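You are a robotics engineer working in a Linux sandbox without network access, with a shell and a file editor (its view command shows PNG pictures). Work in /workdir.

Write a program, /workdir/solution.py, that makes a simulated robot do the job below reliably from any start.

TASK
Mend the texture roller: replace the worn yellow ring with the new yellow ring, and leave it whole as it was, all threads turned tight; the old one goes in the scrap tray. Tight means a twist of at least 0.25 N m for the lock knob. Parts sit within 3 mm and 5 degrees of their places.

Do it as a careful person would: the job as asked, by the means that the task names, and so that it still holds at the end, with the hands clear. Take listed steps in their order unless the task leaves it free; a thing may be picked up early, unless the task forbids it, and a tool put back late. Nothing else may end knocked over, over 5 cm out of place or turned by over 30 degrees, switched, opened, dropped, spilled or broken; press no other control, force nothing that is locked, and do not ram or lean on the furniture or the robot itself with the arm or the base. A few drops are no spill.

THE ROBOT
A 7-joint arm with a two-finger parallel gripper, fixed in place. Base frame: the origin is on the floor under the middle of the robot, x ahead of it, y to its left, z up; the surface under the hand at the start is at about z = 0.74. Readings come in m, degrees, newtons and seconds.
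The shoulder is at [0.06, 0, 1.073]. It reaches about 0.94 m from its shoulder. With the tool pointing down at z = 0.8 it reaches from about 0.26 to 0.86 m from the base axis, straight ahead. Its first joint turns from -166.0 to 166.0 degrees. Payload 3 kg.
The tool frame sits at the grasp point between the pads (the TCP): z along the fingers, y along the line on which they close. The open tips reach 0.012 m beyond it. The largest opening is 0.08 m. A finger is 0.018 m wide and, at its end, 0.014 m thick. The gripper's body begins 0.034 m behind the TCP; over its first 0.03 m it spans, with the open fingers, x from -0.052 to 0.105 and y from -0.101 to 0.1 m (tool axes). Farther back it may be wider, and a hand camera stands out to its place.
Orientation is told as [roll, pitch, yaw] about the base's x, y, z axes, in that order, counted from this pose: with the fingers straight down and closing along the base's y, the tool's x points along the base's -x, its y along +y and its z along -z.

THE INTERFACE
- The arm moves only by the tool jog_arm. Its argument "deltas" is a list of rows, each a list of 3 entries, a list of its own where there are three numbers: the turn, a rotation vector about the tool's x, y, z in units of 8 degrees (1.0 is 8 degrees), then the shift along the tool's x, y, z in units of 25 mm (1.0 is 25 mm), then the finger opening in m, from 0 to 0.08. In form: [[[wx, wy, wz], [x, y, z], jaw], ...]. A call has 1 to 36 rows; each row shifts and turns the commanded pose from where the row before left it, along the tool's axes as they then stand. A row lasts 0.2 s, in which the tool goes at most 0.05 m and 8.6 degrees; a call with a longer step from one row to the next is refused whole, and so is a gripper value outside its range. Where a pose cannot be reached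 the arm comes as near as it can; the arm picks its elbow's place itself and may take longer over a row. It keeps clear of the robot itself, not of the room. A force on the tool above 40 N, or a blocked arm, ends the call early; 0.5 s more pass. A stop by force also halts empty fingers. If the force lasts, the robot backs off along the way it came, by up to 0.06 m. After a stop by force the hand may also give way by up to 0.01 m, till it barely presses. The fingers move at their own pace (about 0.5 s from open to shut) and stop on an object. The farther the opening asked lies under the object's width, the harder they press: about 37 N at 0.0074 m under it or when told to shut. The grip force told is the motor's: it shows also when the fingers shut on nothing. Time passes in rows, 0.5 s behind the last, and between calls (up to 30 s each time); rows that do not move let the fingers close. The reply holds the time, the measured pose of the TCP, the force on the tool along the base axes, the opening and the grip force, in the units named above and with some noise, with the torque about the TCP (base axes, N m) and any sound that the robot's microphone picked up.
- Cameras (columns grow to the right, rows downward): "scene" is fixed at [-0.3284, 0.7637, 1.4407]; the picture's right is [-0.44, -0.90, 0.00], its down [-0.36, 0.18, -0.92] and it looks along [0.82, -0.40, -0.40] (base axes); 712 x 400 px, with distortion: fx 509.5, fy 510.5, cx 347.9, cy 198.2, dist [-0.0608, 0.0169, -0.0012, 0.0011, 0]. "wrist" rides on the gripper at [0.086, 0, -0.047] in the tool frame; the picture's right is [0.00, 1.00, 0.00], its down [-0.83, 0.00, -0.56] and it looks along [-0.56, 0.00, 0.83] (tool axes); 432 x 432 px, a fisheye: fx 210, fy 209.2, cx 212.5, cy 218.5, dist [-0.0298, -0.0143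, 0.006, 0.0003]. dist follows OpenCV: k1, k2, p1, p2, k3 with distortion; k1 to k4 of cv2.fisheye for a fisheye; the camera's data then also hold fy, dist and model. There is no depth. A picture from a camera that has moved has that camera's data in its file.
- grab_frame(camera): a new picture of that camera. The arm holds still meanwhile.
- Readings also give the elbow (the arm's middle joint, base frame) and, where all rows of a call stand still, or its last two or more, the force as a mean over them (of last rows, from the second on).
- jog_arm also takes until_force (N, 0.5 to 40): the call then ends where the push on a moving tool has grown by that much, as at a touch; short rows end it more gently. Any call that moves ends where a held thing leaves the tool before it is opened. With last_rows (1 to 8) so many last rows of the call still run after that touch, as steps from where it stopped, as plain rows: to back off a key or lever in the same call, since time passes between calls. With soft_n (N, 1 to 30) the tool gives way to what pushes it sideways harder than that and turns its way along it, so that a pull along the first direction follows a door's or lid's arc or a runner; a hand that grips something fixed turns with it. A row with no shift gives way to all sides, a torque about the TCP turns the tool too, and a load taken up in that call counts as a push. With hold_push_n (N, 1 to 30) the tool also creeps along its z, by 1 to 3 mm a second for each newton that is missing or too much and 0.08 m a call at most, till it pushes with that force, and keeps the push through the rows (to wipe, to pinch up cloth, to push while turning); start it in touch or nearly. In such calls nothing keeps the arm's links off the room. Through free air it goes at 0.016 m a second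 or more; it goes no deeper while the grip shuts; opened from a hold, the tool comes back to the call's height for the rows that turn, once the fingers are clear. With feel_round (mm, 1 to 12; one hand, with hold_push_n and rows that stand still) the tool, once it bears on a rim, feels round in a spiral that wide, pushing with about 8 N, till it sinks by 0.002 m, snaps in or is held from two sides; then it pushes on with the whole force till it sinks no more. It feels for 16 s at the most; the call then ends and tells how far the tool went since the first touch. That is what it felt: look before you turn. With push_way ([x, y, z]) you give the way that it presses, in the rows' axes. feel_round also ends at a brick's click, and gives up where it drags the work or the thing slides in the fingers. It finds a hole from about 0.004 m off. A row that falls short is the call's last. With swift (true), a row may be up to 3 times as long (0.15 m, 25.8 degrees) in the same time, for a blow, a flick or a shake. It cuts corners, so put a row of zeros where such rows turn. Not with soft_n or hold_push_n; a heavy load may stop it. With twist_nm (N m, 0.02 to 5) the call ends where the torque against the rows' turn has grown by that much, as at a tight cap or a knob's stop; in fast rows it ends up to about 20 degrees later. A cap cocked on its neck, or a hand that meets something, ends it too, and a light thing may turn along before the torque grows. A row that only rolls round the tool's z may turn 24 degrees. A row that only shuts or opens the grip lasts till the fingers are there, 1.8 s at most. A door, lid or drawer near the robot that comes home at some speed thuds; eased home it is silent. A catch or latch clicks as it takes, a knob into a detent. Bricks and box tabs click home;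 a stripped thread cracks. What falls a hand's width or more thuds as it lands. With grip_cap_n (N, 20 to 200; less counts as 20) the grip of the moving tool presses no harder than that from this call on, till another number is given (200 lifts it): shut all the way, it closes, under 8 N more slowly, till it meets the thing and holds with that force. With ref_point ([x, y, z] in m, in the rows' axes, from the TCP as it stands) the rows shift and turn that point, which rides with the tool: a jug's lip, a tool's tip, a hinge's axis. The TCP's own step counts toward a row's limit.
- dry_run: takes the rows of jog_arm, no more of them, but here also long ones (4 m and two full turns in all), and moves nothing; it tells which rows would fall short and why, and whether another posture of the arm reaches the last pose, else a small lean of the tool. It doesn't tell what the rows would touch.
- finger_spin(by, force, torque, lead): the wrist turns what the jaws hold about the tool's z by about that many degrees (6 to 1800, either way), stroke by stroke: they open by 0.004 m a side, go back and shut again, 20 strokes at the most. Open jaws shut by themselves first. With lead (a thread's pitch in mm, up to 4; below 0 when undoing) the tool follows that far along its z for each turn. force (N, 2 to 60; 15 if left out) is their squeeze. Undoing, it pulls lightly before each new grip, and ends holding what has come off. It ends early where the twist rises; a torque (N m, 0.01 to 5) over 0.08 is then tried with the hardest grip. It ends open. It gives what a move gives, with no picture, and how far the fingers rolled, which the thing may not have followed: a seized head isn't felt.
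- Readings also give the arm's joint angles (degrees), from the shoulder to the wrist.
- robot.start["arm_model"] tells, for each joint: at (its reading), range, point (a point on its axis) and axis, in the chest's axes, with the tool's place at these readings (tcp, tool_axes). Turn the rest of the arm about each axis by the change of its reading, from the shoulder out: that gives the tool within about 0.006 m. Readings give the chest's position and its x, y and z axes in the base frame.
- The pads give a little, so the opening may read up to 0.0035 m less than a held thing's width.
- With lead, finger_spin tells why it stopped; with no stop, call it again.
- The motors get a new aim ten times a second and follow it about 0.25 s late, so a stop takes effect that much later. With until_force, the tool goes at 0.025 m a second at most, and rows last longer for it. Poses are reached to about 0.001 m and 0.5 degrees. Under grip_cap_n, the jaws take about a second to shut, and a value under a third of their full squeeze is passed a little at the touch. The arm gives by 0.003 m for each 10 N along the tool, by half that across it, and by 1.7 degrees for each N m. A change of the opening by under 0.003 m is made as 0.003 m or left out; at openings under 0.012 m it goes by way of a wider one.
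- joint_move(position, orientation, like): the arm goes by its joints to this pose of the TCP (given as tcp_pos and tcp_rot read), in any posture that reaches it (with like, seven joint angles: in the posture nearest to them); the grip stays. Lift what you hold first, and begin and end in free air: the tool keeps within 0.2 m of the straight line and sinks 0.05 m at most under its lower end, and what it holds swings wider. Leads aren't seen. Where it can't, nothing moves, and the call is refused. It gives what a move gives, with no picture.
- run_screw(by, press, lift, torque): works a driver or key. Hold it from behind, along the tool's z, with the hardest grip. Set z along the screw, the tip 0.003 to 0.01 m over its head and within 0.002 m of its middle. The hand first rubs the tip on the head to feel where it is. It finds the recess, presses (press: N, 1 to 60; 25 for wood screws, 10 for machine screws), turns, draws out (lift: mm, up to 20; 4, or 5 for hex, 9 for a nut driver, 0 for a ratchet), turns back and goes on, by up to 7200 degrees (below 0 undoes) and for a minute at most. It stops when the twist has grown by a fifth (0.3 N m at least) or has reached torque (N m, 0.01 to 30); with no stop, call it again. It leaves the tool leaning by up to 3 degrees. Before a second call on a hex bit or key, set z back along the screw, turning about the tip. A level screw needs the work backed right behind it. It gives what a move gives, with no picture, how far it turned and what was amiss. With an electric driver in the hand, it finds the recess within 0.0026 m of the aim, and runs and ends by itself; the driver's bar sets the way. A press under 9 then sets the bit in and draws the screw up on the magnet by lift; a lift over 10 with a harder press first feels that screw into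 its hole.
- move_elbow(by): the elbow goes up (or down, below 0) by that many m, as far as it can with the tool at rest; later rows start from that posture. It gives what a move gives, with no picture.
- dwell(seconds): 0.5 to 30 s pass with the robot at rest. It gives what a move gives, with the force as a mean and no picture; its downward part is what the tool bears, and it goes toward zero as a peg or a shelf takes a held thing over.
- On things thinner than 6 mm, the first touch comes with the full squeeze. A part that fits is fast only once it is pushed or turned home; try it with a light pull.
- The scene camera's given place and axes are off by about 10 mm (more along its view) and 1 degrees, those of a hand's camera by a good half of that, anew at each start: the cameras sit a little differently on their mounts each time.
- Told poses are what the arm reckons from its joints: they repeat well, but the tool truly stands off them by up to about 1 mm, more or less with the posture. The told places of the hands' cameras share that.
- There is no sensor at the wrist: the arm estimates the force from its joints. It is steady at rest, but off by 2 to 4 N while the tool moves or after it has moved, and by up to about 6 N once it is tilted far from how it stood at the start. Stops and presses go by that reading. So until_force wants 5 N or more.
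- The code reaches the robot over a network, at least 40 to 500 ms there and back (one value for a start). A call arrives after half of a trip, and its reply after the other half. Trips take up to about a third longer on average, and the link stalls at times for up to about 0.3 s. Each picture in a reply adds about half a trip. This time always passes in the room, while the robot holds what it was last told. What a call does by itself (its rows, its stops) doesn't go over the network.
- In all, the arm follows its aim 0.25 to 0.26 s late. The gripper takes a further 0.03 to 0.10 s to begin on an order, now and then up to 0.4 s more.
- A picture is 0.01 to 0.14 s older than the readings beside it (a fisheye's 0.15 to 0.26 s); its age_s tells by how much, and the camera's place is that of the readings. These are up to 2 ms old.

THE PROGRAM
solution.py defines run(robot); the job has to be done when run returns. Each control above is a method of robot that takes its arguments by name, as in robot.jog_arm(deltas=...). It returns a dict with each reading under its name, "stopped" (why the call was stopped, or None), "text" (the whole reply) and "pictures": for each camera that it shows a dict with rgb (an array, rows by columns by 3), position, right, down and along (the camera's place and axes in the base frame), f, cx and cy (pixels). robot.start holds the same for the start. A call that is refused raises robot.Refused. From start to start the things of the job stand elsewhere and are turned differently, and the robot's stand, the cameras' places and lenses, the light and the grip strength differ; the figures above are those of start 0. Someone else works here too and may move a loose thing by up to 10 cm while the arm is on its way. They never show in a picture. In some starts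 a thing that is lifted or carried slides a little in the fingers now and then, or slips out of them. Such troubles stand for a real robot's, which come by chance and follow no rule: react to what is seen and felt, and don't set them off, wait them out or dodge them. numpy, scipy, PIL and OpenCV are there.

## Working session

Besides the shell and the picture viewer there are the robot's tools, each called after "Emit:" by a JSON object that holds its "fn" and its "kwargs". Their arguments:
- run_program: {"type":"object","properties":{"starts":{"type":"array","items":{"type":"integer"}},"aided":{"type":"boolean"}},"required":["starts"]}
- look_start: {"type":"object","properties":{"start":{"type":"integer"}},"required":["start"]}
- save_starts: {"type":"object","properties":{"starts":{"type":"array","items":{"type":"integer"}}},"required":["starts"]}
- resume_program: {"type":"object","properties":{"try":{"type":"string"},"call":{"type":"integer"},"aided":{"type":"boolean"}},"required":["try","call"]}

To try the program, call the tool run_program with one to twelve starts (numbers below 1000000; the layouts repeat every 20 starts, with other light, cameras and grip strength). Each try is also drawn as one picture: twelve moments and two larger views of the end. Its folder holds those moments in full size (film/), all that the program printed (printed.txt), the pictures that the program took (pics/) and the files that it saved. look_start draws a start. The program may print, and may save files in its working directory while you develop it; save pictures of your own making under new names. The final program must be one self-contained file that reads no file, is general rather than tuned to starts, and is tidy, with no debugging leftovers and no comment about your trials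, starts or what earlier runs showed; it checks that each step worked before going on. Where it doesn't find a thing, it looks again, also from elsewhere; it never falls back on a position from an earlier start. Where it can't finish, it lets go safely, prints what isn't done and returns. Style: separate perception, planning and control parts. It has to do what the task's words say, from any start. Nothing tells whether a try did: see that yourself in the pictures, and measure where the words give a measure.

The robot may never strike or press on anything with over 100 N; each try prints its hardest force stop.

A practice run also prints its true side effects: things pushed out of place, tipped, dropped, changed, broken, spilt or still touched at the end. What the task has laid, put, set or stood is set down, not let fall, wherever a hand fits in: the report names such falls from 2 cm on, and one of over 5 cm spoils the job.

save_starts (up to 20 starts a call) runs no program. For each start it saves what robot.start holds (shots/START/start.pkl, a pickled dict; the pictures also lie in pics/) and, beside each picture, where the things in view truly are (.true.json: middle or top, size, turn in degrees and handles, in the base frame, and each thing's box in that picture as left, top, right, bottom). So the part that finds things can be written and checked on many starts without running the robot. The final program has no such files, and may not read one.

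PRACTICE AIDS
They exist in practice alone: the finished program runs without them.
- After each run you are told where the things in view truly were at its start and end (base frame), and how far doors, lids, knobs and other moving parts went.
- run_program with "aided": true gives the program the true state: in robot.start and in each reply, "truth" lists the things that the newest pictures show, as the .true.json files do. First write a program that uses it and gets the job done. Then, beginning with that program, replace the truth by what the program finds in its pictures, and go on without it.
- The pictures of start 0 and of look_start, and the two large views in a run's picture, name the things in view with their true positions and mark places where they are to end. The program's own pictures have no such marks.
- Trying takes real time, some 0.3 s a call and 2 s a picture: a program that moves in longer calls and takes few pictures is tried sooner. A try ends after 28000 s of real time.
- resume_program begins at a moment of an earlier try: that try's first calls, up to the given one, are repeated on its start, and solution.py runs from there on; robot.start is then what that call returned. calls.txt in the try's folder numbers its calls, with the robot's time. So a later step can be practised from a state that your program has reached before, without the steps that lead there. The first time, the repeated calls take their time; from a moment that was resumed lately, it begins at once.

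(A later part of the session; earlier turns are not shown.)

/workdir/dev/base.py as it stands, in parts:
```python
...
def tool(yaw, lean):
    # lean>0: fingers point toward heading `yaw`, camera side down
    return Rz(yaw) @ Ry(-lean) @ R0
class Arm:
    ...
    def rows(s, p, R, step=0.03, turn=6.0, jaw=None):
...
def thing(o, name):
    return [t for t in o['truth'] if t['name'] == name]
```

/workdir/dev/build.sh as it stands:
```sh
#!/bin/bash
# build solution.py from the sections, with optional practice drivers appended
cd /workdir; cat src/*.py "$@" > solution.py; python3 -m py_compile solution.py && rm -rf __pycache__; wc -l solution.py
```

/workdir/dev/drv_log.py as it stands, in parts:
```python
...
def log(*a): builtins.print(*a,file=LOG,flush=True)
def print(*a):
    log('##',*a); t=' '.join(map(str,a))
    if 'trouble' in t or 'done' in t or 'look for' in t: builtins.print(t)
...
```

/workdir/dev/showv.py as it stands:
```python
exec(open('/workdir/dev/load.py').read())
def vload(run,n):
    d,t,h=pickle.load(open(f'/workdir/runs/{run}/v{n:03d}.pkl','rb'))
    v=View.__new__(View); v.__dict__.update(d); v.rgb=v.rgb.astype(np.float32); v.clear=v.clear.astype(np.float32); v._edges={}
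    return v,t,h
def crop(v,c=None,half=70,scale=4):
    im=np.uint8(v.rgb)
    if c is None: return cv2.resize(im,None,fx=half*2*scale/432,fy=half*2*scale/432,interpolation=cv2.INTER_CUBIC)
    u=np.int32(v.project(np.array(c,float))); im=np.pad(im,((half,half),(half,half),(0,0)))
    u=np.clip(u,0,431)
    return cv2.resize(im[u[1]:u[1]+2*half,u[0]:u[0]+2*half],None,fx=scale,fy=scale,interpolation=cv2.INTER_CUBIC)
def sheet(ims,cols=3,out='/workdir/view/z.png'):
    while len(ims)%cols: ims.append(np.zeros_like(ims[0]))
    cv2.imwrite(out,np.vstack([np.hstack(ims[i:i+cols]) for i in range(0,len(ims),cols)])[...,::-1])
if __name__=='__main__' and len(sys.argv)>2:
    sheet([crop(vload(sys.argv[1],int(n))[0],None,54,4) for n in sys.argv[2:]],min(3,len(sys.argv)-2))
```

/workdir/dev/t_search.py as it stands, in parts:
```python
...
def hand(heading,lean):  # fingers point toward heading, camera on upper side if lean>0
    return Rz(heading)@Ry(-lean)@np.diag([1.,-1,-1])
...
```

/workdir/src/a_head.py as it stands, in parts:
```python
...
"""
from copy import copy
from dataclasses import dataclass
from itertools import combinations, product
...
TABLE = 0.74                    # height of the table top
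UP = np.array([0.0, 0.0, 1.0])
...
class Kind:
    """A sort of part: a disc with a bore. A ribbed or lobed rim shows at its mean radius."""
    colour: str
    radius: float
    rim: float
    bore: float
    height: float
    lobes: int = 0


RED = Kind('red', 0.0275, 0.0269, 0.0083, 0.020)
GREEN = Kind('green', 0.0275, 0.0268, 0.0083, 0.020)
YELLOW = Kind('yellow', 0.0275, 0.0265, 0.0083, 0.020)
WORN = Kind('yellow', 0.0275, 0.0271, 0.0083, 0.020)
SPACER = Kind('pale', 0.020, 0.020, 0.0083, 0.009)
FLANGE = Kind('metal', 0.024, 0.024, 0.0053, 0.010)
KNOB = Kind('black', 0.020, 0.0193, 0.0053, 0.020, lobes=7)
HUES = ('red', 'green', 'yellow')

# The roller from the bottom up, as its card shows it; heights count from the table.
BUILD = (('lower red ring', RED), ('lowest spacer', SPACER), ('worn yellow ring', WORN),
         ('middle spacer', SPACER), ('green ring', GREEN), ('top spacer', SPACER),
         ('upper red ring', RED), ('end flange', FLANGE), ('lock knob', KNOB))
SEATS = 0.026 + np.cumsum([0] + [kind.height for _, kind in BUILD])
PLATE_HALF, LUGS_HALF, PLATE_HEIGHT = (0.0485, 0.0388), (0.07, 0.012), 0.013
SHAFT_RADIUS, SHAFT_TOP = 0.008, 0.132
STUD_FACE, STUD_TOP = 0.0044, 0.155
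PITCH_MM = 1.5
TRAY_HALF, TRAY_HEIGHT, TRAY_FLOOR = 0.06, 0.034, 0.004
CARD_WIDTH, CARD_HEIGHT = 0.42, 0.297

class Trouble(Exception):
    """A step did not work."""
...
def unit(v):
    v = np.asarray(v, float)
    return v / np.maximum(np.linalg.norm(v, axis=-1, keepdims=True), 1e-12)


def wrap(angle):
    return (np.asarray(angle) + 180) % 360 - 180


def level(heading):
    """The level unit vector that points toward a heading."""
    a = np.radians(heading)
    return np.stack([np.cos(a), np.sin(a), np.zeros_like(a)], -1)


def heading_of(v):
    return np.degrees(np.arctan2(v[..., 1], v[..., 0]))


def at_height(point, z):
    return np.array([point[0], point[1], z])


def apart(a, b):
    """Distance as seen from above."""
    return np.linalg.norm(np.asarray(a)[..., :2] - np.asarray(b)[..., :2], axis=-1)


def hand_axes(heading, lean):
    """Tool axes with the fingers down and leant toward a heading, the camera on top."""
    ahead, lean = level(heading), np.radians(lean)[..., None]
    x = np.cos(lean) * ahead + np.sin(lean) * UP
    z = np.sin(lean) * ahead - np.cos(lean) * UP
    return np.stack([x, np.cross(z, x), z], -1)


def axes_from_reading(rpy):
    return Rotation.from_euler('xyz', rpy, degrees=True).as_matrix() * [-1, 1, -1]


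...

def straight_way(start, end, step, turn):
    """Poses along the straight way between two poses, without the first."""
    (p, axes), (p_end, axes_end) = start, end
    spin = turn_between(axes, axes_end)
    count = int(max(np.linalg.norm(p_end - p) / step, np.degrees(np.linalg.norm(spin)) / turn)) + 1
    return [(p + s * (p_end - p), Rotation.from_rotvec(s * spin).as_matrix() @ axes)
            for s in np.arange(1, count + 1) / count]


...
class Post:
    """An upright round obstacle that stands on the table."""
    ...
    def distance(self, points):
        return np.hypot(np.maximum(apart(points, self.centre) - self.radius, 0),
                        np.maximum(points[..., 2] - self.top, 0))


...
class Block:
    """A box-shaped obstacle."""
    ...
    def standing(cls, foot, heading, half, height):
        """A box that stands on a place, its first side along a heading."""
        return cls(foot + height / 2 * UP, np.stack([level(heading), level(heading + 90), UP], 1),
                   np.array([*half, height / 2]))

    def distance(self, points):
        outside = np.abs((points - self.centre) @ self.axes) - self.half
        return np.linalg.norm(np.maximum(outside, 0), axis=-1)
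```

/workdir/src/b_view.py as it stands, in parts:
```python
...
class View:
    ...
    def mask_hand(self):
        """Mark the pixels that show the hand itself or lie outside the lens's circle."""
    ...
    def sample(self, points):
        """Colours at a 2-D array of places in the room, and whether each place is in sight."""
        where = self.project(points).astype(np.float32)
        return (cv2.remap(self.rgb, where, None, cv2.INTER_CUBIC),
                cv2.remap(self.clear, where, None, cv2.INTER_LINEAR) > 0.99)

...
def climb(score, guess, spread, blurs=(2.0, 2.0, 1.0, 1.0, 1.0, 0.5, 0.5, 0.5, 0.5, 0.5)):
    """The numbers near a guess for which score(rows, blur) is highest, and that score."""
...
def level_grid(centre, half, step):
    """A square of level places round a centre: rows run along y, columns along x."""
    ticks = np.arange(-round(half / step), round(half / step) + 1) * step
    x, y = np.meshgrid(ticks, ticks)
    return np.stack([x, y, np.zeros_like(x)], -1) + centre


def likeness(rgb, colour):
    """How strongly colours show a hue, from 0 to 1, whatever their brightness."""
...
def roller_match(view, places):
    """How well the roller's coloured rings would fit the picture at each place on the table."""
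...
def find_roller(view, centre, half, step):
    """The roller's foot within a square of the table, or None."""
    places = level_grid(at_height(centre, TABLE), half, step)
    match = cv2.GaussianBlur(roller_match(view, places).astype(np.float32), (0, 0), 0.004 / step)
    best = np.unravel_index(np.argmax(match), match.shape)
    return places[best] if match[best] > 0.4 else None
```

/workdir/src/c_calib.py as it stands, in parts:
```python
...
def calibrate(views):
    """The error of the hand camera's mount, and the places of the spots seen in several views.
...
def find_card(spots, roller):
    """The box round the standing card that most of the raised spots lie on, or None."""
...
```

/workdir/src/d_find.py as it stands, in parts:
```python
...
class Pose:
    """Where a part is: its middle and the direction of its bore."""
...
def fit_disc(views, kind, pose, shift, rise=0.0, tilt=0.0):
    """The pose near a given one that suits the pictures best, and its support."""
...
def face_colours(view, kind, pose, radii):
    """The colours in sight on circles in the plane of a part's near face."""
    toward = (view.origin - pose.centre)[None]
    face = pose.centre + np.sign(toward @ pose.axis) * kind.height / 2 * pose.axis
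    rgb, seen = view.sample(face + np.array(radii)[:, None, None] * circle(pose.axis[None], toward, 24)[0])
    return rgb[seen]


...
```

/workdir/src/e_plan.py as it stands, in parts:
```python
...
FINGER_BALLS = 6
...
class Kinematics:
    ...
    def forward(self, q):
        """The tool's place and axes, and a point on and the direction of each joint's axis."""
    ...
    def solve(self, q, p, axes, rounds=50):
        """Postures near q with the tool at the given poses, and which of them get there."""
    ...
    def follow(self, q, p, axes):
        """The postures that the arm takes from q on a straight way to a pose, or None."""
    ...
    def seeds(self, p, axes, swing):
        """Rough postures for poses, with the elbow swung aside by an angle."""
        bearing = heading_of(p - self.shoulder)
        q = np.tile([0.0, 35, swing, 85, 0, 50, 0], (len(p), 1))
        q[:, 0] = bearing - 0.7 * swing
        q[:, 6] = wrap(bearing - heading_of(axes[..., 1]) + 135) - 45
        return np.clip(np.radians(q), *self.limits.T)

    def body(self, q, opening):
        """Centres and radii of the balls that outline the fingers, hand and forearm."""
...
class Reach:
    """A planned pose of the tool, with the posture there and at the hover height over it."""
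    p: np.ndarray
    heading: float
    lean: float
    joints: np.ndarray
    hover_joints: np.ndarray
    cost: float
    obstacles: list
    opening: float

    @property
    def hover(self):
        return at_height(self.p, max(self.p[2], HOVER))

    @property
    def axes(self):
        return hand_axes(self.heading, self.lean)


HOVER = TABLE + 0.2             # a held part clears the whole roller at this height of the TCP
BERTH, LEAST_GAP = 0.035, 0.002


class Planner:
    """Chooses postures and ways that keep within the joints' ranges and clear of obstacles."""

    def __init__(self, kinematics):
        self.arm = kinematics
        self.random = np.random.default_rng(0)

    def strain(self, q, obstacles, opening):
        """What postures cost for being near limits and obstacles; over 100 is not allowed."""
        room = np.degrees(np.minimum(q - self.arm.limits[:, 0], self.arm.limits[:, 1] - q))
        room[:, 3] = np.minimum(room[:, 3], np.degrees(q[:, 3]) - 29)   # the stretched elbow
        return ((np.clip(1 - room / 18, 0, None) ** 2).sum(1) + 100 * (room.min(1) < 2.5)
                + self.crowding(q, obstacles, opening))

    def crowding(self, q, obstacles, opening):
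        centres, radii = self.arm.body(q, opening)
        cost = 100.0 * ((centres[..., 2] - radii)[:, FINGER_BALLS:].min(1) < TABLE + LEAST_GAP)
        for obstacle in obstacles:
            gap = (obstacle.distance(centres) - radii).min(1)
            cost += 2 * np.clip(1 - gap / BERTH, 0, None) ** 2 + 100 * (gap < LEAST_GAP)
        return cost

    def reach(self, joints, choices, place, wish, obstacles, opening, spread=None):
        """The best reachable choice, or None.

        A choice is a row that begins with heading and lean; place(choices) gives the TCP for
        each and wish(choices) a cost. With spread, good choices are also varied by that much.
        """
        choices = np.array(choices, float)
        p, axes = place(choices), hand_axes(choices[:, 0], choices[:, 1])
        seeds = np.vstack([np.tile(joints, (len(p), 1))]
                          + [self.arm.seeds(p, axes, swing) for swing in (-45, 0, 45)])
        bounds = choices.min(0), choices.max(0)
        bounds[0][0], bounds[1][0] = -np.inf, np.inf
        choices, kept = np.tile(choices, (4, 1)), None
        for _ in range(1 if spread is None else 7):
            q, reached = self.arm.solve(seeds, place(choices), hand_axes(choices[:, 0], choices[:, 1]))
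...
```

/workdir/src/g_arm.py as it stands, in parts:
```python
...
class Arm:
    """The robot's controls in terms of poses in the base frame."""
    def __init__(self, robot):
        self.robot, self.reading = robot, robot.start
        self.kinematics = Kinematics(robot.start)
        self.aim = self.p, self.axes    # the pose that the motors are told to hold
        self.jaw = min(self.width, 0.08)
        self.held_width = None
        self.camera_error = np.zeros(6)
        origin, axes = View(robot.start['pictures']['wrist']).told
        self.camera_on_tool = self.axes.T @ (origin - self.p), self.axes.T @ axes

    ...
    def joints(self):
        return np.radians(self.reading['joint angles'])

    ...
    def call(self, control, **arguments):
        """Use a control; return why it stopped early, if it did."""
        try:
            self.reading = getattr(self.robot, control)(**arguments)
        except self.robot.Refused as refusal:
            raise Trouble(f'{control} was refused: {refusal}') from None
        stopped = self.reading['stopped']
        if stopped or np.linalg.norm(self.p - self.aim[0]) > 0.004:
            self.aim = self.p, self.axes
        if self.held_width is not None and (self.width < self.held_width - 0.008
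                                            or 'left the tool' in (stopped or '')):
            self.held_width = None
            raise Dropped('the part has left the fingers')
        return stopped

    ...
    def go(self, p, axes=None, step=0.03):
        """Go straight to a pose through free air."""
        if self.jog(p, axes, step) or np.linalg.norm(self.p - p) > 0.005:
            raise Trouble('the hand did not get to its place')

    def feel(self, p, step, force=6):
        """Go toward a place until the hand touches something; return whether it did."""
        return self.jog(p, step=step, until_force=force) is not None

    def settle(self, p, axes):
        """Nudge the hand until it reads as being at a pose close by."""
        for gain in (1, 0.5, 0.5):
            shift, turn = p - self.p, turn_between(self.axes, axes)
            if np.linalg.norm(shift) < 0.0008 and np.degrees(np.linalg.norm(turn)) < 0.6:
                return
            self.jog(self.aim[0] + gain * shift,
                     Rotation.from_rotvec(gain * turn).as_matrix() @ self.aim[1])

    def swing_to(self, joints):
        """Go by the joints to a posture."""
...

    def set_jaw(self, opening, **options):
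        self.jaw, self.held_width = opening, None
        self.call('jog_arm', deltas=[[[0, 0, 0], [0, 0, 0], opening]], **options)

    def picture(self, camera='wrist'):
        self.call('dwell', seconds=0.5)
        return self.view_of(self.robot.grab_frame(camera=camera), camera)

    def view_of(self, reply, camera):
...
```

View /workdir/view/z.png

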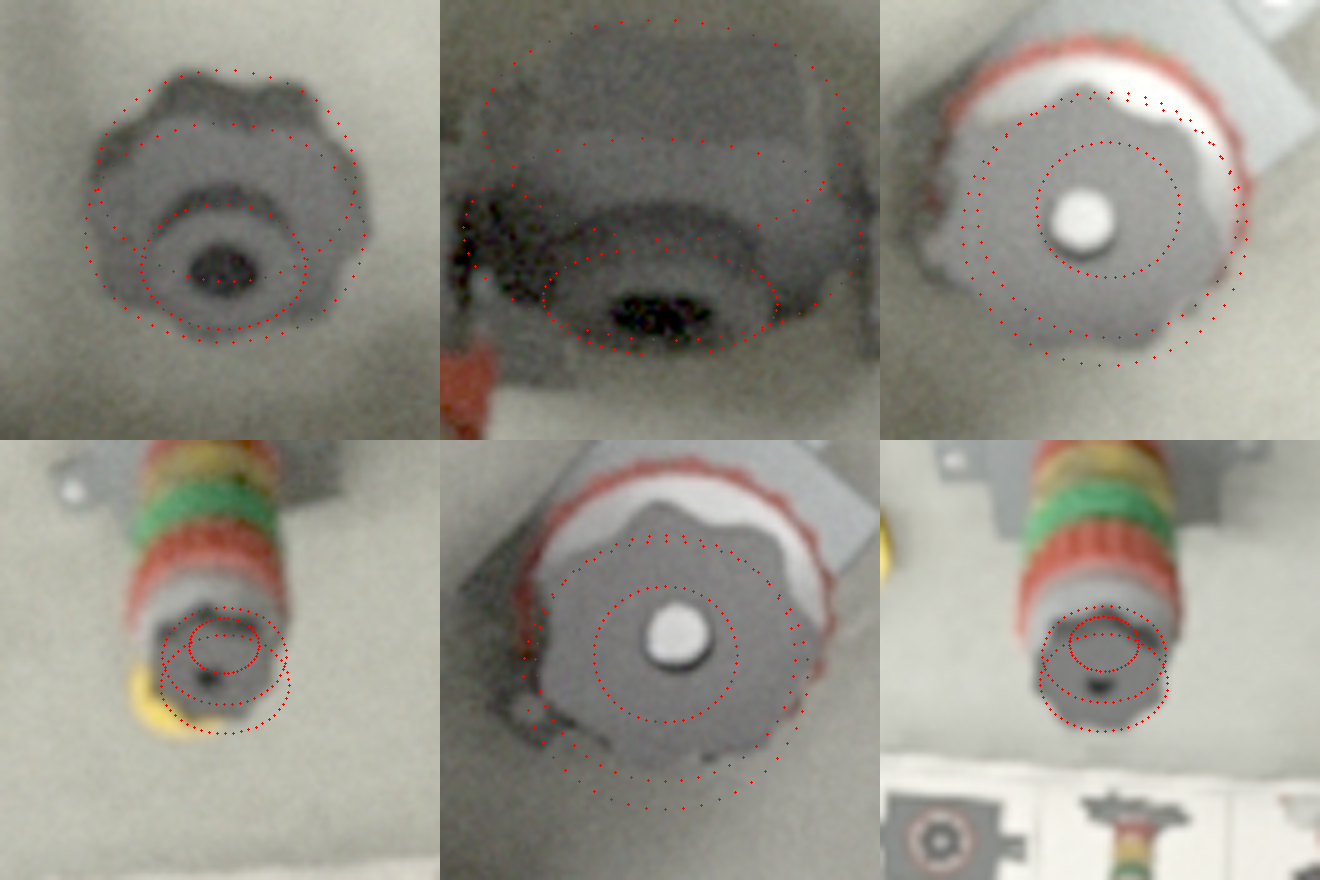

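```bash
cd /workdir && cp solution.py dev/sol_010.py && cat > solution.py <<'E'
import numpy as np
def run(robot):
    def jog(rows,**k): return robot.jog_arm(deltas=rows,**k)
    def tz(o): return o['ft_torque'][2]
    def measure(sign,n,step):
        o=jog([[[0,0,0],[0,0,0],0.0]],grip_cap_n=200); o=robot.dwell(seconds=0.5); t0=tz(o); y0=o['tcp_rot'][2]; out=[]
        for i in range(n):
            jog([[[0,0,sign*step/8],[0,0,0],0.0]]); o=robot.dwell(seconds=0.5); out.append('%.0f:%.2f'%((o['tcp_rot'][2]-y0+180)%360-180,tz(o)-t0))
            if 'heard' in o['text']: out.append(o['text'].split('heard')[1][:20])
        print('w',o['width'],o['finger_force'],' '.join(out)); jog([[[0,0,0],[0,0,0],0.055]])
    def spin(t):
        o=robot.finger_spin(by=180,lead=1.5,force=25,torque=t); print(t,o['stopped'],[l for l in o['text'].split('\n') if 'rolled' in l or 'heard' in l])
    measure(-1,10,1.5)
    spin(0.35); measure(-1,10,1.5)
    spin(0.5); measure(1,24,2.5)
E
```

```text
(no output)
```

Emit:
{"fn": "resume_program", "kwargs": {"try": "runs/010_start9", "call": 288}}

```text
start 9: the program ran to its end; ended at 1089 s after 99 calls; force stops 0; side effects: none; picture: runs/011_start9/film.png
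truly, at the start (base frame, m): red ring middle [0.569, 0.428, 0.776], turned -45.0 degrees; white spacer middle [0.569, 0.428, 0.79], turned -45.0 degrees; new yellow ring middle [0.683, 0.363, 0.75], turned 106.0 degrees; white spacer middle [0.569, 0.428, 0.819], turned -45.0 degrees; green ring middle [0.569, 0.428, 0.834], turned -45.0 degrees; white spacer middle [0.569, 0.428, 0.848], turned -45.0 degrees; red ring middle [0.569, 0.428, 0.863], turned -45.0 degrees; end flange middle [0.569, 0.428, 0.878], turned -45.0 degrees; lock knob middle [0.569, 0.428, 0.893], turned -45.0 degrees; worn yellow ring middle [0.569, 0.428, 0.805], turned -45.0 degrees; scrap tray top [0.4, 0.64, 0.744], turned -45.0 degrees
truly, at the end (base frame, m): red ring middle [0.569, 0.428, 0.776], turned -45.0 degrees; white spacer middle [0.569, 0.428, 0.79], turned -45.0 degrees; new yellow ring middle [0.569, 0.428, 0.805], turned 121.0 degrees; white spacer middle [0.57, 0.427, 0.819], turned -46.0 degrees; green ring middle [0.569, 0.428, 0.834], turned -45.0 degrees; white spacer middle [0.569, 0.428, 0.848], turned -59.0 degrees; red ring middle [0.569, 0.427, 0.863], turned -15.0 degrees; end flange middle [0.569, 0.427, 0.878], turned -45.0 degrees; lock knob middle [0.569, 0.428, 0.893], turned -54.0 degrees; worn yellow ring middle [0.398, 0.64, 0.754], turned -35.0 degrees; scrap tray top [0.4, 0.64, 0.744], turned -45.0 degrees; leaflet middle [0.757, 0.664, 0.873], turned -55.0 degrees; scrap tray middle [0.4, 0.64, 0.757], turned -45.0 degrees
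w 0.0384 38.7 1:-0.15 2:-0.25 4:-0.42 5:-0.31 7:-0.20 8:-0.14 10:-0.23 12:-0.34 13:-0.37 14:-0.14
0.35 the twist at the wrist rose to the torque asked for ['fingers rolled: 1.0']
w 0.0384 39.1 1:-0.09 3:-0.06 4:-0.21 6:-0.05 7:-0.10 9:-0.06 10:-0.34 12:-0.33 13:-0.37 15:-0.01
0.5 the twist at the wrist rose to the torque asked for ['fingers rolled: 1.0']
w 0.0384 38.6 -2:0.20 -4:0.39 -7:0.46 -9:0.52 -12:0.42 -14:0.38 -17:0.33 -19:0.37 -22:0.42 -24:0.46 -27:0.65 -29:0.47 -32:0.35 -34:0.29 -37:0.23 -40:0.19 -42:0.29 -45:0.10 -47:0.20 -50:-0.04 -52:0.22 -54:0.63 -57:0.73 -59:0.48
```

```bash
cd /workdir && cat > solution.py <<'E'
import numpy as np
def run(robot):
    def jog(rows,**k): return robot.jog_arm(deltas=rows,**k)
    def tz(o): return o['ft_torque'][2]
    def yaw():
        o=robot.grab_frame(camera='scene'); return [t['yaw'] for t in o['truth'] if t['name']=='lock knob']
    def measure(sign,n,step):
        o=jog([[[0,0,0],[0,0,0],0.0]],grip_cap_n=200); o=robot.dwell(seconds=1); t0=tz(o); y0=o['tcp_rot'][2]; out=[str(yaw())]
        for i in range(n):
            jog([[[0,0,sign*step/8],[0,0,0],0.0]]); o=robot.dwell(seconds=1); out.append('%.0f:%.2f%s'%((o['tcp_rot'][2]-y0+180)%360-180,tz(o)-t0,yaw()))
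            if 'heard' in o['text']: out.append(o['text'].split('heard')[1][:20])
        print('w',o['width'],' '.join(out)); o=jog([[[0,0,0],[0,0,0],0.055]]); print('  open %.2f'%(tz(o)-t0))
    def spin(t):
        o=robot.finger_spin(by=180,lead=1.5,force=25,torque=t); print(t,o['stopped'],[l for l in o['text'].split('\n') if 'rolled' in l or 'heard' in l],yaw())
    print(yaw()); spin(0.5); spin(0.5)
    measure(-1,10,4)
    spin(0.3); spin(0.3); spin(0.5); spin(0.7); spin(1.0); spin(1.5)
E
```

```text
(no output)
```

Emit:
{"fn": "resume_program", "kwargs": {"try": "runs/010_start9", "call": 288, "aided": true}}

```text
start 9: the program ran to its end; ended at 1128 s after 51 calls; force stops 0; side effects: none; picture: runs/012_start9/film.png
truly, at the start (base frame, m): red ring middle [0.569, 0.428, 0.776], turned -45.0 degrees; white spacer middle [0.569, 0.428, 0.79], turned -45.0 degrees; new yellow ring middle [0.683, 0.363, 0.75], turned 106.0 degrees; white spacer middle [0.569, 0.428, 0.819], turned -45.0 degrees; green ring middle [0.569, 0.428, 0.834], turned -45.0 degrees; white spacer middle [0.569, 0.428, 0.848], turned -45.0 degrees; red ring middle [0.569, 0.428, 0.863], turned -45.0 degrees; end flange middle [0.569, 0.428, 0.878], turned -45.0 degrees; lock knob middle [0.569, 0.428, 0.893], turned -45.0 degrees; worn yellow ring middle [0.569, 0.428, 0.805], turned -45.0 degrees; scrap tray top [0.4, 0.64, 0.744], turned -45.0 degrees
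truly, at the end (base frame, m): red ring middle [0.569, 0.428, 0.776], turned -45.0 degrees; white spacer middle [0.569, 0.428, 0.79], turned -45.0 degrees; new yellow ring middle [0.569, 0.428, 0.805], turned 121.0 degrees; white spacer middle [0.57, 0.427, 0.819], turned -46.0 degrees; green ring middle [0.569, 0.428, 0.834], turned -45.0 degrees; white spacer middle [0.569, 0.428, 0.848], turned -59.0 degrees; red ring middle [0.569, 0.427, 0.863], turned -15.0 degrees; end flange middle [0.569, 0.427, 0.878], turned -45.0 degrees; lock knob middle [0.569, 0.428, 0.893], turned -45.0 degrees; worn yellow ring middle [0.398, 0.64, 0.754], turned -35.0 degrees; scrap tray top [0.4, 0.64, 0.744], turned -45.0 degrees; leaflet middle [0.757, 0.664, 0.873], turned -55.0 degrees; scrap tray middle [0.4, 0.64, 0.757], turned -45.0 degrees
[-36.0]
0.5 None ['fingers rolled: 180.0'] [-38.0]
0.5 the twist at the wrist rose to the torque asked for ['fingers rolled: 1.0'] [-38.0]
w 0.0384 [-39.0] 4:0.15[-35.0] 8:0.18[-32.0] 12:0.03[-28.0] 16:0.11[-25.0] 20:-0.28[-21.0] 24:-0.12[-17.0] 28:0.11[-13.0] 32:0.18[-9.0] 36:0.14[-5.0] 40:-0.09[-1.0]
  open 0.11
0.3 the twist at the wrist rose to the torque asked for ['fingers rolled: 2.0'] [-10.0]
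0.3 the twist at the wrist rose to the torque asked for ['fingers rolled: 1.0'] [-12.0]
0.5 the twist at the wrist rose to the torque asked for ['fingers rolled: 2.0'] [-27.0]
0.7 None ['fingers rolled: 180.0'] [-40.0]
1.0 None ['fingers rolled: 180.0'] [-42.0]
1.5 None ['fingers rolled: 180.0'] [-45.0]
```

```bash
cd /workdir && cat > /tmp/a.py <<'E'
__name__='x'
exec(open('/workdir/dev/showv.py').read())
import collections
for run in sorted(glob.glob('runs/010_*'))+['runs/009_start1']:
    out=collections.defaultdict(list)
    for f in sorted(glob.glob(run+'/v*.pkl'))[7:]:
        v,t,h=vload(run[5:],int(f[-7:-4]))
        for x in t:
            kind={'new yellow ring':YELLOW,'worn yellow ring':WORN,'white spacer':SPACER,'end flange':FLANGE,'lock knob':KNOB}.get(x['name'])
            if not kind or 'centre' not in x or x['centre'][2]>0.757: continue
            P=Pose(np.array(x['centre']),UP)
            if unit(v.origin-P.centre)[2]<0.6: continue
            p,s=fit_disc([v],kind,P,0.001)
            if s<0.35: continue
            face=face_colours(v,kind,p,kind.bore+np.array([.35,.65])*(kind.rim-kind.bore)); ar=face_colours(v,kind,p,[kind.radius+.008])
            if len(face)<40 or len(ar)<12: continue
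            m=np.median(face,0); a=np.median(ar,0)
            out[x['name']].append((m[2]/m[0],m[1]/m[0],m.mean()/a.mean(),s))
    print(run[9:],' '.join('%s n%d b/r %.2f-%.2f'%(k[:4],len(o),*np.percentile(np.array(o)[:,0],[0,100])) if 'yel' in k else '%s br %.2f-%.2f'%(k[:5],*np.percentile(np.array(o)[:,2],[0,100])) for k,o in sorted(out.items())))
E
time python3 /tmp/a.py
```

```text
start0 end f br 1.32-2.12 lock  br 0.38-0.81 new  n9 b/r 0.12-0.16 white br 1.67-1.83 worn n7 b/r 0.32-0.38
start10 end f br 0.96-2.10 lock  br 0.35-0.66 new  n11 b/r 0.11-0.15 white br 1.67-2.01 worn n2 b/r 0.39-0.39
start13 end f br 0.99-1.73 lock  br 0.17-0.88 new  n12 b/r 0.07-0.20 white br 1.72-2.01 worn n3 b/r 0.43-0.48
start15 end f br 1.25-1.93 lock  br 0.38-0.91 new  n9 b/r 0.09-0.17 white br 1.66-1.88 worn n6 b/r 0.36-0.39
start18 end f br 0.92-0.96 lock  br 0.37-0.47 new  n4 b/r 0.15-0.17
start4 end f br 1.02-1.87 lock  br 0.39-0.65 new  n12 b/r 0.05-0.16 white br 1.68-1.88 worn n5 b/r 0.39-0.45
start5 end f br 1.54-1.61 lock  br 0.44-0.59 new  n7 b/r 0.15-0.18 white br 1.62-1.62
start9 end f br 0.74-2.24 lock  br 0.36-0.56 new  n4 b/r 0.09-0.22 white br 1.51-1.90 worn n8 b/r 0.34-0.42
start1 end f br 0.95-1.96 lock  br 0.29-0.67 new  n6 b/r 0.14-0.24 white br 1.71-2.37 worn n6 b/r 0.41-0.44
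real	1m55.286s
user	1m52.642s
sys	0m2.527s
```

```bash
cd /workdir && cp -r src dev/src_010 && python3 - <<'E'
def sub(f,a,b,n=1):
    s=open(f).read(); assert s.count(a)>=1,(f,a); open(f,'w').write(s.replace(a,b) if n==0 else s.replace(a,b,n))
f='src/a_head.py'
sub(f,"from copy import copy\n","from collections import Counter\nfrom contextlib import suppress\nfrom copy import copy\n")
sub(f,'''    """A sort of part: a disc with a bore. A ribbed or lobed rim shows at its mean radius."""
''','''    """A sort of part: a disc with a bore.

    A ribbed or lobed rim shows at its mean radius, `rim`. The lowest `hub` of the height is
    only half as wide as the rest; a part without a hub is the same both ways up.
    """
''')
sub(f,'''    lobes: int = 0

''','''    lobes: int = 0
    hub: float = 0.0

    def clearance(self, axis):
        """How high the middle stands over what the part rests on, its bore along an axis."""
        sine, cosine, half = np.hypot(axis[..., 0], axis[..., 1]), axis[..., 2], self.height / 2
        return np.max([self.radius * sine - half * cosine,
                       self.radius * sine + (half - self.hub) * cosine,
                       self.radius / 2 * sine + half * cosine], 0)

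    def upward(self, axis):
        return axis if self.hub or axis[2] >= 0 else -axis

''')
sub(f,"KNOB = Kind('black', 0.020, 0.0193, 0.0053, 0.020, lobes=7)","KNOB = Kind('black', 0.020, 0.0193, 0.0049, 0.020, lobes=7, hub=0.006)")
sub(f,"PITCH_MM = 1.5\n","PITCH_MM = 1.5\nTIGHT_NM = 0.25\n")
sub(f,'''    count = int(max(np.linalg.norm(p_end - p) / step, np.degrees(np.linalg.norm(spin)) / turn)) + 1
''','''    count = 1 + int(max(np.linalg.norm(p_end - p) / step, angle_of(spin) / turn))
''')
sub(f,'''def straight_way(''','''def angle_of(turn):
    return np.degrees(np.linalg.norm(turn))


def straight_way(''')
sub(f,'''        return cls(foot + height / 2 * UP, np.stack([level(heading), level(heading + 90), UP], 1),
                   np.array([*half, height / 2]))''','''        axes = np.stack([level(heading), level(heading + 90), UP], 1)
        return cls(foot + height / 2 * UP, axes, np.array([*half, height / 2]))''')
E
cat > src/d_find.py <<'E'


SURE = 0.3                      # the support from which an outline counts as seen
FLAT = 8.0                      # the tilt up to which a part counts as lying flat


@dataclass
class Pose:
    """Where a part is: its middle and the direction of its bore, toward its top."""
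    centre: np.ndarray
    axis: np.ndarray

    @property
    def tilt(self):
        return np.degrees(np.arccos(np.clip(self.axis[2], -1, 1)))


def circle(axes, toward, count):
    """Radial and tangent directions round axes, beginning on the side of `toward`."""
    side = unit(np.cross(axes, toward + [1e-7, 2e-7, 0]))[:, None]
    front = np.cross(side, axes[:, None])
    angle = (np.arange(count)[:, None] + 0.5) * 2 * np.pi / count
    sine, cosine = np.sin(angle), np.cos(angle)
    return cosine * front + sine * side, cosine * side - sine * front


def disc_support(view, kind, centres, axes, blur, count=48, lobe=None):
    """How well the outline of a part shows in a picture, for rows of poses.

    lobe gives for each pose the direction of one of the rim's lobes.
    """
    toward = view.origin - centres
    slant = (unit(toward) * axes).sum(-1, keepdims=True)
    facing = np.where(slant < 0, -axes, axes)
    radial, tangent = circle(facing, toward, count)
    rim, along = kind.rim * radial, tangent
    if lobe is not None:
        angle = kind.lobes * np.arctan2(-tangent @ lobe[..., None], radial @ lobe[..., None])
        rim = rim + 0.0014 * np.cos(angle) * radial
        along = tangent - 0.0014 * kind.lobes / kind.rim * np.sin(angle) * radial
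    half = kind.height / 2
    end, near, far = ((centres + height * facing)[:, None] for height in (
        half, half - kind.hub * (slant < 0), kind.hub * (slant >= 0) - half))
    wall_shows = (radial * toward[:, None]).sum(-1) > kind.rim
    length = np.sqrt(1.001 - (tangent * unit(toward)[:, None]).sum(-1) ** 2)
    flanks = [count // 4, 3 * count // 4]
    lines = [(near + rim, along, length * np.where(wall_shows, 0.5, 1)),
             (far + rim, along, length * wall_shows),
             (end + kind.bore * radial[:, ::2], tangent[:, ::2],
              length[:, ::2] * np.minimum(2 * np.abs(slant), 1)),
             ((near + far) / 2 + rim[:, flanks], np.stack([facing] * 2, 1),
              np.tile(1 - slant ** 2, 2) * count * half / (np.pi * kind.rim))]
    if kind.hub:
        lines.append((end + kind.radius / 2 * radial[:, ::2], tangent[:, ::2],
                      0.7 * length[:, ::2] * (slant < 0.2)))
    return view.support(*(np.concatenate(each, 1) for each in zip(*lines)), blur)


def fit_disc(views, kind, pose, shift, rise=0.0, tilt=0.0):
    """The pose near a given one that suits the pictures best, and its support."""
    sideways = circle(pose.axis[None], np.ones((1, 3)), 4)[0][0, :2]

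    def axes_of(rows):
        return unit(pose.axis + rows[..., 3:5] @ sideways)

    def score(rows, blur):
        lobe = level(rows[:, 5])[:, :2] @ sideways if kind.lobes else None
        return np.mean([disc_support(view, kind, rows[:, :3], axes_of(rows), blur, lobe=lobe)
                        for view in views], 0)

    turns = np.arange(3) * 120 / kind.lobes if kind.lobes else [0]
    best, support = max((climb(score, np.r_[pose.centre, 0, 0, turn],
                               [shift, shift, rise, tilt, tilt, 6 * (kind.lobes > 0)])
                         for turn in turns), key=lambda fit: fit[1])
    return Pose(best[:3], kind.upward(axes_of(best))), support


def colours_at(view, kind, pose):
    """The colours in sight on a part, and those round it."""
    toward = unit(view.origin - pose.centre)
    slant, radial = toward @ pose.axis, circle(pose.axis[None], toward[None], 24)[0]
    if abs(slant) > 0.5:
        radii = kind.bore + np.array([0.35, 0.65])[:, None, None] * (kind.rim - kind.bore)
        surface = np.sign(slant) * kind.height / 2 * pose.axis + radii * radial
    else:
        heights = np.linspace(-0.15, 0.3, 4)[:, None, None] * kind.height
        surface = heights * pose.axis + kind.rim * radial[:, np.arange(-4, 4)]
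    halo = (kind.radius + 0.01) * circle(toward[None], np.ones((1, 3)), 24)[0]
    return [rgb[seen] for rgb, seen in (view.sample(pose.centre + at) for at in (surface, halo))]


def looks_like(view, kind, pose):
    """Whether the colours at a pose are those of a sort of part."""
    surface, around = colours_at(view, kind, pose)
    if len(surface) < 16 or len(around) < 6:
        return False
    hues = {hue: likeness(surface, hue).mean() for hue in HUES}
    red, _, blue = np.median(surface, 0)
    if kind.colour in HUES:
        sheen = {YELLOW: blue < 0.34 * red, WORN: blue > 0.22 * red}.get(kind, True)
        return sheen and hues[kind.colour] > 0.4 and hues[kind.colour] == max(hues.values())
    brightness = np.median(surface.mean(-1)) / (np.median(around.mean(-1)) + 1)
    shade = {'black': brightness < 1.0, 'pale': brightness > 0.8}.get(kind.colour, True)
    return shade and max(hues.values()) < 0.3


def every_axis(kind):
    """Directions, some 20 degrees apart, that the bore of a fallen part may have."""
    axes = []
    for tilt in np.radians(np.arange(0, 181 if kind.hub else 91, 22.5)):
        headings = np.linspace(0, 360, max(round(18 * np.sin(tilt)), 1), endpoint=False)
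        axes.extend(np.sin(tilt) * level(headings) + np.cos(tilt) * UP)
    return axes


def busy_places(view, kind, centre, half):
    """The places in a square of the table where a picture shows edges, and the part's hue."""
    step = 0.0035
    places = level_grid(at_height(centre, TABLE), half, step)
    rgb, seen = view.sample(places + kind.height / 2 * UP)
    shade = cv2.GaussianBlur(np.log(np.abs(rgb) + 15), (0, 0), 0.8)
    slope = np.hypot(*np.gradient(shade, axis=(0, 1))).max(-1)
    window = (int(2 * kind.radius / step) | 1,) * 2
    busy = seen & (cv2.blur(slope, window) > 0.022)
    if kind.colour in HUES:
        busy &= cv2.blur(likeness(rgb, kind.colour), window) > 0.08
    return places[busy]


def resting_guesses(view, kind, places, axes, count=10):
    """The likeliest poses of a part that rests on one of some places, along one of some axes."""
    guesses = []
    for axis in axes if len(places) else []:
        centres = places + kind.clearance(axis) * UP
        scores = np.concatenate([
            disc_support(view, kind, some, np.tile(axis, (len(some), 1)), 1.5, 20)
            for some in np.array_split(centres, len(centres) // 2000 + 1)])
        for _ in range(count // len(axes) + 1):
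            best = np.argmax(scores)
            guesses.append((scores[best], Pose(centres[best], axis)))
            scores[apart(centres, centres[best]) < 0.02] = 0
    guesses.sort(key=lambda guess: -guess[0])
    return [pose for score, pose in guesses[:count] if score > 0.08]


def find_stud(view, axis):
    """The spindle's place as the end of its stud shows it, if it does; else as it was given."""
    radial, tangent = circle(UP[None], np.ones((1, 3)), 32)

    def score(rows, blur):
        return view.support(rows[:, None] + STUD_FACE * radial, tangent, np.ones(32), blur)

    best, support = climb(score, at_height(axis, TABLE + STUD_TOP), [0.0012, 0.0012, 0])
    return at_height(best, TABLE) if support > 0.35 and apart(best, axis) < 0.004 else axis


def fit_rectangle(views, centre, half, shift):
    """The middle, heading and support of a level rectangle that shows near a place."""
    spans = np.linspace(-0.8, 0.8, 14)
    flat = np.array([(side * half[0], s * half[1]) for side in (-1, 1) for s in spans]
                    + [(s * half[0], side * half[1]) for side in (-1, 1) for s in spans])
    runs = np.repeat([90, 0], len(flat) // 2)

    def score(rows, blur):
        turn = rows[:, 3:]
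        rim = rows[:, None, :3] + flat[:, :1] * level(turn) + flat[:, 1:] * level(turn + 90)
        return np.mean([view.support(rim, level(turn + runs), np.ones(len(flat)), blur)
                        for view in views], 0)

    best, support = max((climb(score, np.r_[centre, turn], [shift, shift, 0, 8])
                         for turn in range(0, 90 if half[0] == half[1] else 180, 30)),
                        key=lambda fit: fit[1])
    return best[:3], best[3], support


def find_plate(views, axis):
    """The boxes round the roller's base plate and its lugs; a round one if it is not seen."""
    _, heading, support = fit_rectangle(views, axis + PLATE_HEIGHT * UP, PLATE_HALF, 0.0005)
    if support < 0.17:
        return [Post(axis, LUGS_HALF[0], TABLE + PLATE_HEIGHT)]
    return [Block.standing(axis, heading, np.add(half, 0.0015), PLATE_HEIGHT)
            for half in (PLATE_HALF, LUGS_HALF)]


@dataclass
class Tray:
    centre: np.ndarray
    heading: float

    def walls(self):
        return [Block.standing(self.centre + (TRAY_HALF - 0.002) * level(turn), turn,
                               (0.003, TRAY_HALF), TRAY_HEIGHT)
                for turn in self.heading + np.arange(0, 360, 90)]

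    def holds(self, pose):
        inside = np.abs(level(self.heading + np.array([0, 90])) @ (pose.centre - self.centre))
        return inside.max() < TRAY_HALF - 0.01


def find_tray(views, centre, half):
    """The red tray within a square round a place, or None."""
    step = 0.004
    places = level_grid(at_height(centre, TABLE + TRAY_HEIGHT / 2), half + TRAY_HALF, step)
    samples = [view.sample(places) for view in views]
    red = sum(likeness(rgb, 'red') * seen for rgb, seen in samples) / np.maximum(
        sum(seen for _, seen in samples), 1)
    cover = cv2.blur(np.float32(red), (int(1.9 * TRAY_HALF / step) | 1,) * 2)
    index = np.unravel_index(np.argmax(cover), cover.shape)
    if cover[index] < 0.4:
        return None
    middle, heading, support = fit_rectangle(
        views, at_height(places[index], TABLE + TRAY_HEIGHT), (TRAY_HALF, TRAY_HALF), 0.005)
    return Tray(at_height(middle, TABLE), heading) if support > 0.2 else None


def bare_table(views, centre, half):
    """Places round the roller, with the room that the bare table leaves round each.

    The table is the plain area that joins the roller's foot in most of the pictures.
    """
    step = 0.004
    places = level_grid(at_height(centre, TABLE), half, step)
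    near = np.abs(apart(places, centre) - 0.12) < 0.03
    votes, voters = np.zeros((2,) + near.shape)
    for view in views:
        rgb, seen = view.sample(places)
        shade = cv2.GaussianBlur(np.log(np.abs(rgb) + 15), (0, 0), 0.8)
        slope = np.hypot(*np.gradient(shade, axis=(0, 1))).max(-1)
        count, areas = cv2.connectedComponents(np.uint8(seen & (slope < 0.045)), connectivity=4)
        sizes = np.bincount(areas[near], minlength=count)
        votes += (areas > 0) & (sizes[areas] > 0.1 * near.sum())
        voters += seen
    covered = np.uint8((votes < 2) | (votes < 0.4 * voters))
    _, marks, sizes, _ = cv2.connectedComponentsWithStats(covered)
    bare = np.pad(np.uint8((marks == 0) | (sizes[marks, cv2.CC_STAT_AREA] < 8)), 1)
    return places, cv2.distanceTransform(bare, cv2.DIST_L2, 5)[1:-1, 1:-1] * step


@dataclass(eq=False)
class Part:
    """A part of the roller. Only a loose one has a pose, and that only while it is known."""
    name: str
    kind: Kind
    pose: Pose = None


class Bench:
    """What is known of the table and the things on it, kept up from the pictures."""

    def __init__(self, views, spots, roller):
        over = [v for v in views if v.tool[1][2, 2] < -0.99 and apart(v.tool[0], roller) < 0.05]
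        guess = Pose(at_height(roller, TABLE + SEATS[-1] - KNOB.height / 2), UP)
        knob, support = fit_disc(over, KNOB, guess, 0.003, 0.001)
        if support < 0.25:
            raise Trouble('the lock knob is not to be seen on the roller')
        self.axis = at_height(knob.centre, TABLE)
        card = find_card(spots, self.axis)
        self.fixed = find_plate(views, self.axis) + ([] if card is None else [card])
        self.places, self.room = bare_table(views, self.axis, 0.4)
        self.tray = find_tray(views, self.axis, 0.5)
        self.stack = [Part(name, kind) for name, kind in BUILD]
        self.worn = next(part for part in self.stack if part.kind == WORN)
        self.new = Part('new yellow ring', YELLOW)
        self.wanted = [self.new if part is self.worn else part for part in self.stack]
        self.loose = [self.new]
        for view in views[::-1]:
            if self.find_flat(view, self.new, self.axis, 0.4):
                break

    def seat(self, kind, index):
        """The pose of a part that sits on the spindle at a place in the stack."""
        return Pose(self.axis + (SEATS[index] + kind.height / 2) * UP, UP)

    def others(self, but):
        return [part for part in self.loose if part is not but and part.pose is not None]

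    def obstacles(self, but=None):
        stack = [part for part in self.stack if part is not but]
        tops = {part.kind.radius: TABLE + top for part, top in zip(stack, SEATS[1:])}
        tops[SHAFT_RADIUS] = TABLE + STUD_TOP
        things = self.fixed + [Post(self.axis, radius, top) for radius, top in tops.items()]
        things += [Post(part.pose.centre, part.kind.radius,
                        part.pose.centre[2] + part.kind.clearance(-part.pose.axis))
                   for part in self.others(but)]
        return things + ([] if self.tray is None else self.tray.walls())

    def take_away(self, part):
        """Forget where a part was."""
        for group in (self.stack, self.loose):
            if part in group:
                group.remove(part)
        part.pose = None

    def reserve(self, spot):
        """Keep a spot of the table from being chosen again."""
        self.room[apart(self.places, spot) < 0.015] = 0

    def lies_well(self, part):
        """Whether a loose part lies flat and upright on the table; the worn one also in the tray."""
        pose = part.pose
        return (pose.tilt < FLAT and pose.centre[2] < TABLE + part.kind.height / 2 + 0.007
                and (part is self.worn or not self.tray.holds(pose)))

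    def in_sight(self, eye, points, but=None):
        """Which places can be seen from an eye well above them, with nothing known in the way."""
        toward = unit(eye - points)
        rays = np.linspace(points + 0.03 * toward, eye, 30)
        gaps = [thing.distance(rays).min(0) for thing in self.obstacles(but)]
        return (toward[..., 2] > 0.45) & (np.min(gaps, 0) > 0.003)

    def spot_part(self, view, part, centre, half, anyhow=False):
        """Poses, the best first, at which a picture shows a part within a square of the table.

        The part is taken to lie flat, or else anyhow, on the spindle too.
        """
        kind = part.kind
        places = busy_places(view, kind, centre, half)
        places = places[self.is_unclaimed(places + kind.height / 2 * UP, part)]
        places = places[self.in_sight(view.origin, places + kind.height * UP, part)]
        guesses = resting_guesses(view, kind, places, every_axis(kind) if anyhow else [UP])
        if anyhow and np.abs(self.axis - centre)[:2].max() < half:
            guesses += [Pose(self.axis + (height + kind.height / 2) * UP, UP)
                        for height in np.arange(SEATS[len(self.stack)], STUD_TOP + 0.01, 0.014)]
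        fits = [fit_disc([view], kind, guess, 0.002, 0.002 * anyhow, 0.1 * anyhow)
                for guess in guesses]
        return [pose for pose, support in sorted(fits, key=lambda fit: -fit[1])
                if support > SURE and looks_like(view, kind, pose)
                and self.is_unclaimed(pose.centre, part)]

    def is_unclaimed(self, middles, part):
        """Which places for a part's middle are clear of the stack and the other known parts."""
        clear = (apart(middles, self.axis) > 0.025) | (middles[..., 2] > TABLE + SEATS[len(self.stack)])
        for other in self.others(part):
            clear = clear & (np.linalg.norm(middles - other.pose.centre, axis=-1) > 0.012)
        return clear

    def find_flat(self, view, part, centre, half):
        """Search a square of the table for a part that lies flat; return whether it is there."""
        poses = self.spot_part(view, part, centre, half)
        if poses:
            part.pose = poses[0]
        return bool(poses)

    def pin_down(self, views, part, guess):
        """Measure a part, however it lies, in pictures from several sides; return if it is there."""
        kind, guesses = part.kind, [guess]
        for view in views:
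            under = guess.centre + (view.origin - guess.centre) * (
                TABLE + kind.height / 2 - guess.centre[2]) / (view.origin - guess.centre)[2]
            places = level_grid(at_height(under, TABLE), 0.02, 0.004).reshape(-1, 3)
            guesses += resting_guesses(view, kind, places, every_axis(kind), 3)
        if kind.hub:
            guesses += [Pose(each.centre, -each.axis) for each in guesses[:3]]
        pose, support = max((fit_disc(views, kind, each, 0.003, 0.005, 0.12) for each in guesses),
                            key=lambda fit: fit[1])
        if (support < SURE or 2 * sum(looks_like(view, kind, pose) for view in views) < len(views)
                or pose.centre[2] < TABLE + kind.clearance(pose.axis) - 0.006
                or not self.is_unclaimed(pose.centre, part)):
            return False
        if abs(pose.axis[2]) > np.cos(np.radians(FLAT)):
            pose.axis = np.sign(pose.axis[2]) * UP
        lowest = TABLE + kind.clearance(pose.axis)
        if pose.centre[2] < lowest + 0.002:
            pose.centre[2] = lowest
        part.pose = pose
        return True

    def confirm(self, view, part):
        """Whether a picture shows a loose part where it is thought to be; if so, measure it anew."""
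        pose, support = fit_disc([view], part.kind, part.pose, 0.002)
        if support < SURE or not looks_like(view, part.kind, pose):
            return False
        if unit(view.origin - pose.centre)[2] > 0.7:
            part.pose = pose
        return True

    def refresh(self, view, but=None):
        """Follow the loose things that somebody has moved."""
        for part in self.others(but):
            centre = part.pose.centre
            if (part.pose.tilt < FLAT and view.sample(centre[None, None])[1].all()
                    and self.in_sight(view.origin, centre, part) and not self.confirm(view, part)):
                self.find_flat(view, part, centre, 0.13)

    def knob_is_home(self, views):
        """Whether pictures from several sides show the knob level and all the way down."""
        seat = self.seat(KNOB, len(BUILD) - 1)
        pose, support = fit_disc(views, KNOB, seat, 0.001, 0.003)
        return support > 0.2 and pose.centre[2] < seat.centre[2] + 0.003
E
python3 - <<'E'
def sub(f,a,b,n=1):
    s=open(f).read(); assert s.count(a)>=1,(f,a); open(f,'w').write(s.replace(a,b) if n==0 else s.replace(a,b,n))
f='/workdir/src/e_plan.py'
s=open(f).read()
i=s.index('HOVER = TABLE + 0.2')
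s=s[:i]+'''HOVER = TABLE + 0.2             # a held part clears the whole roller at this height of the TCP
BERTH, LEAST_GAP = 0.035, 0.002


class Planner:
    """Chooses postures and ways that keep within the joints' ranges and clear of obstacles."""

    def __init__(self, kinematics):
        self.arm = kinematics
        self.random = np.random.default_rng(0)
        self.shunned = []                   # postures in which something went wrong
        self.ranges = np.degrees(kinematics.limits)
        self.ranges[3] = 29, 160            # the elbow neither stretched nor folded
        self.ranges[5, 0] = 2               # the wrist not stretched

    def strain(self, q, obstacles, opening):
        """What postures cost for being awkward or near obstacles; 100 or more is not allowed."""
        angles = np.degrees(q)
        room = np.minimum(angles - self.ranges[:, 0], self.ranges[:, 1] - angles)
        return ((np.clip(1 - room / 18, 0, None) ** 2).sum(1) + 100 * (room.min(1) < 2.5)
                + (angles[:, 2] / 85) ** 2 + self.crowding(q, obstacles, opening))

    def crowding(self, q, obstacles, opening):
        centres, radii = self.arm.body(q, opening)
        height = (centres[..., 2] - radii)[:, FINGER_BALLS:].min(1) - TABLE
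        cost = np.clip(1 - height / 0.008, 0, None) + 100 * (height < LEAST_GAP)
        for obstacle in obstacles:
            gap = (obstacle.distance(centres) - radii).min(1)
            cost += 2 * np.clip(1 - gap / BERTH, 0, None) ** 2 + 100 * (gap < LEAST_GAP)
        return cost

    def reach(self, joints, choices, place, wish, obstacles, opening, spread=None):
        """The best reachable choice, or None.

        A choice is a row that begins with heading and lean; place(choices) gives the TCP for
        each and wish(choices) a cost. With spread, good choices are also varied by that much.
        """
        choices = np.array(choices, float)
        p, axes = place(choices), hand_axes(*choices.T[:2])
        seeds = np.vstack([np.tile(joints, (len(p), 1))]
                          + [self.arm.seeds(p, axes, swing) for swing in (-45, 0, 45)])
        bounds = np.r_[-np.inf, choices.min(0)[1:]], np.r_[np.inf, choices.max(0)[1:]]
        choices, kept = np.tile(choices, (4, 1)), np.empty((0, 8 + choices.shape[1]))
        for _ in range(1 if spread is None else 7):
            q, reached = self.arm.solve(seeds, place(choices), hand_axes(*choices.T[:2]))
            q, choices = q[reached], choices[reached]
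            if len(q):
                cost = (self.strain(q, obstacles, opening) + wish(choices)
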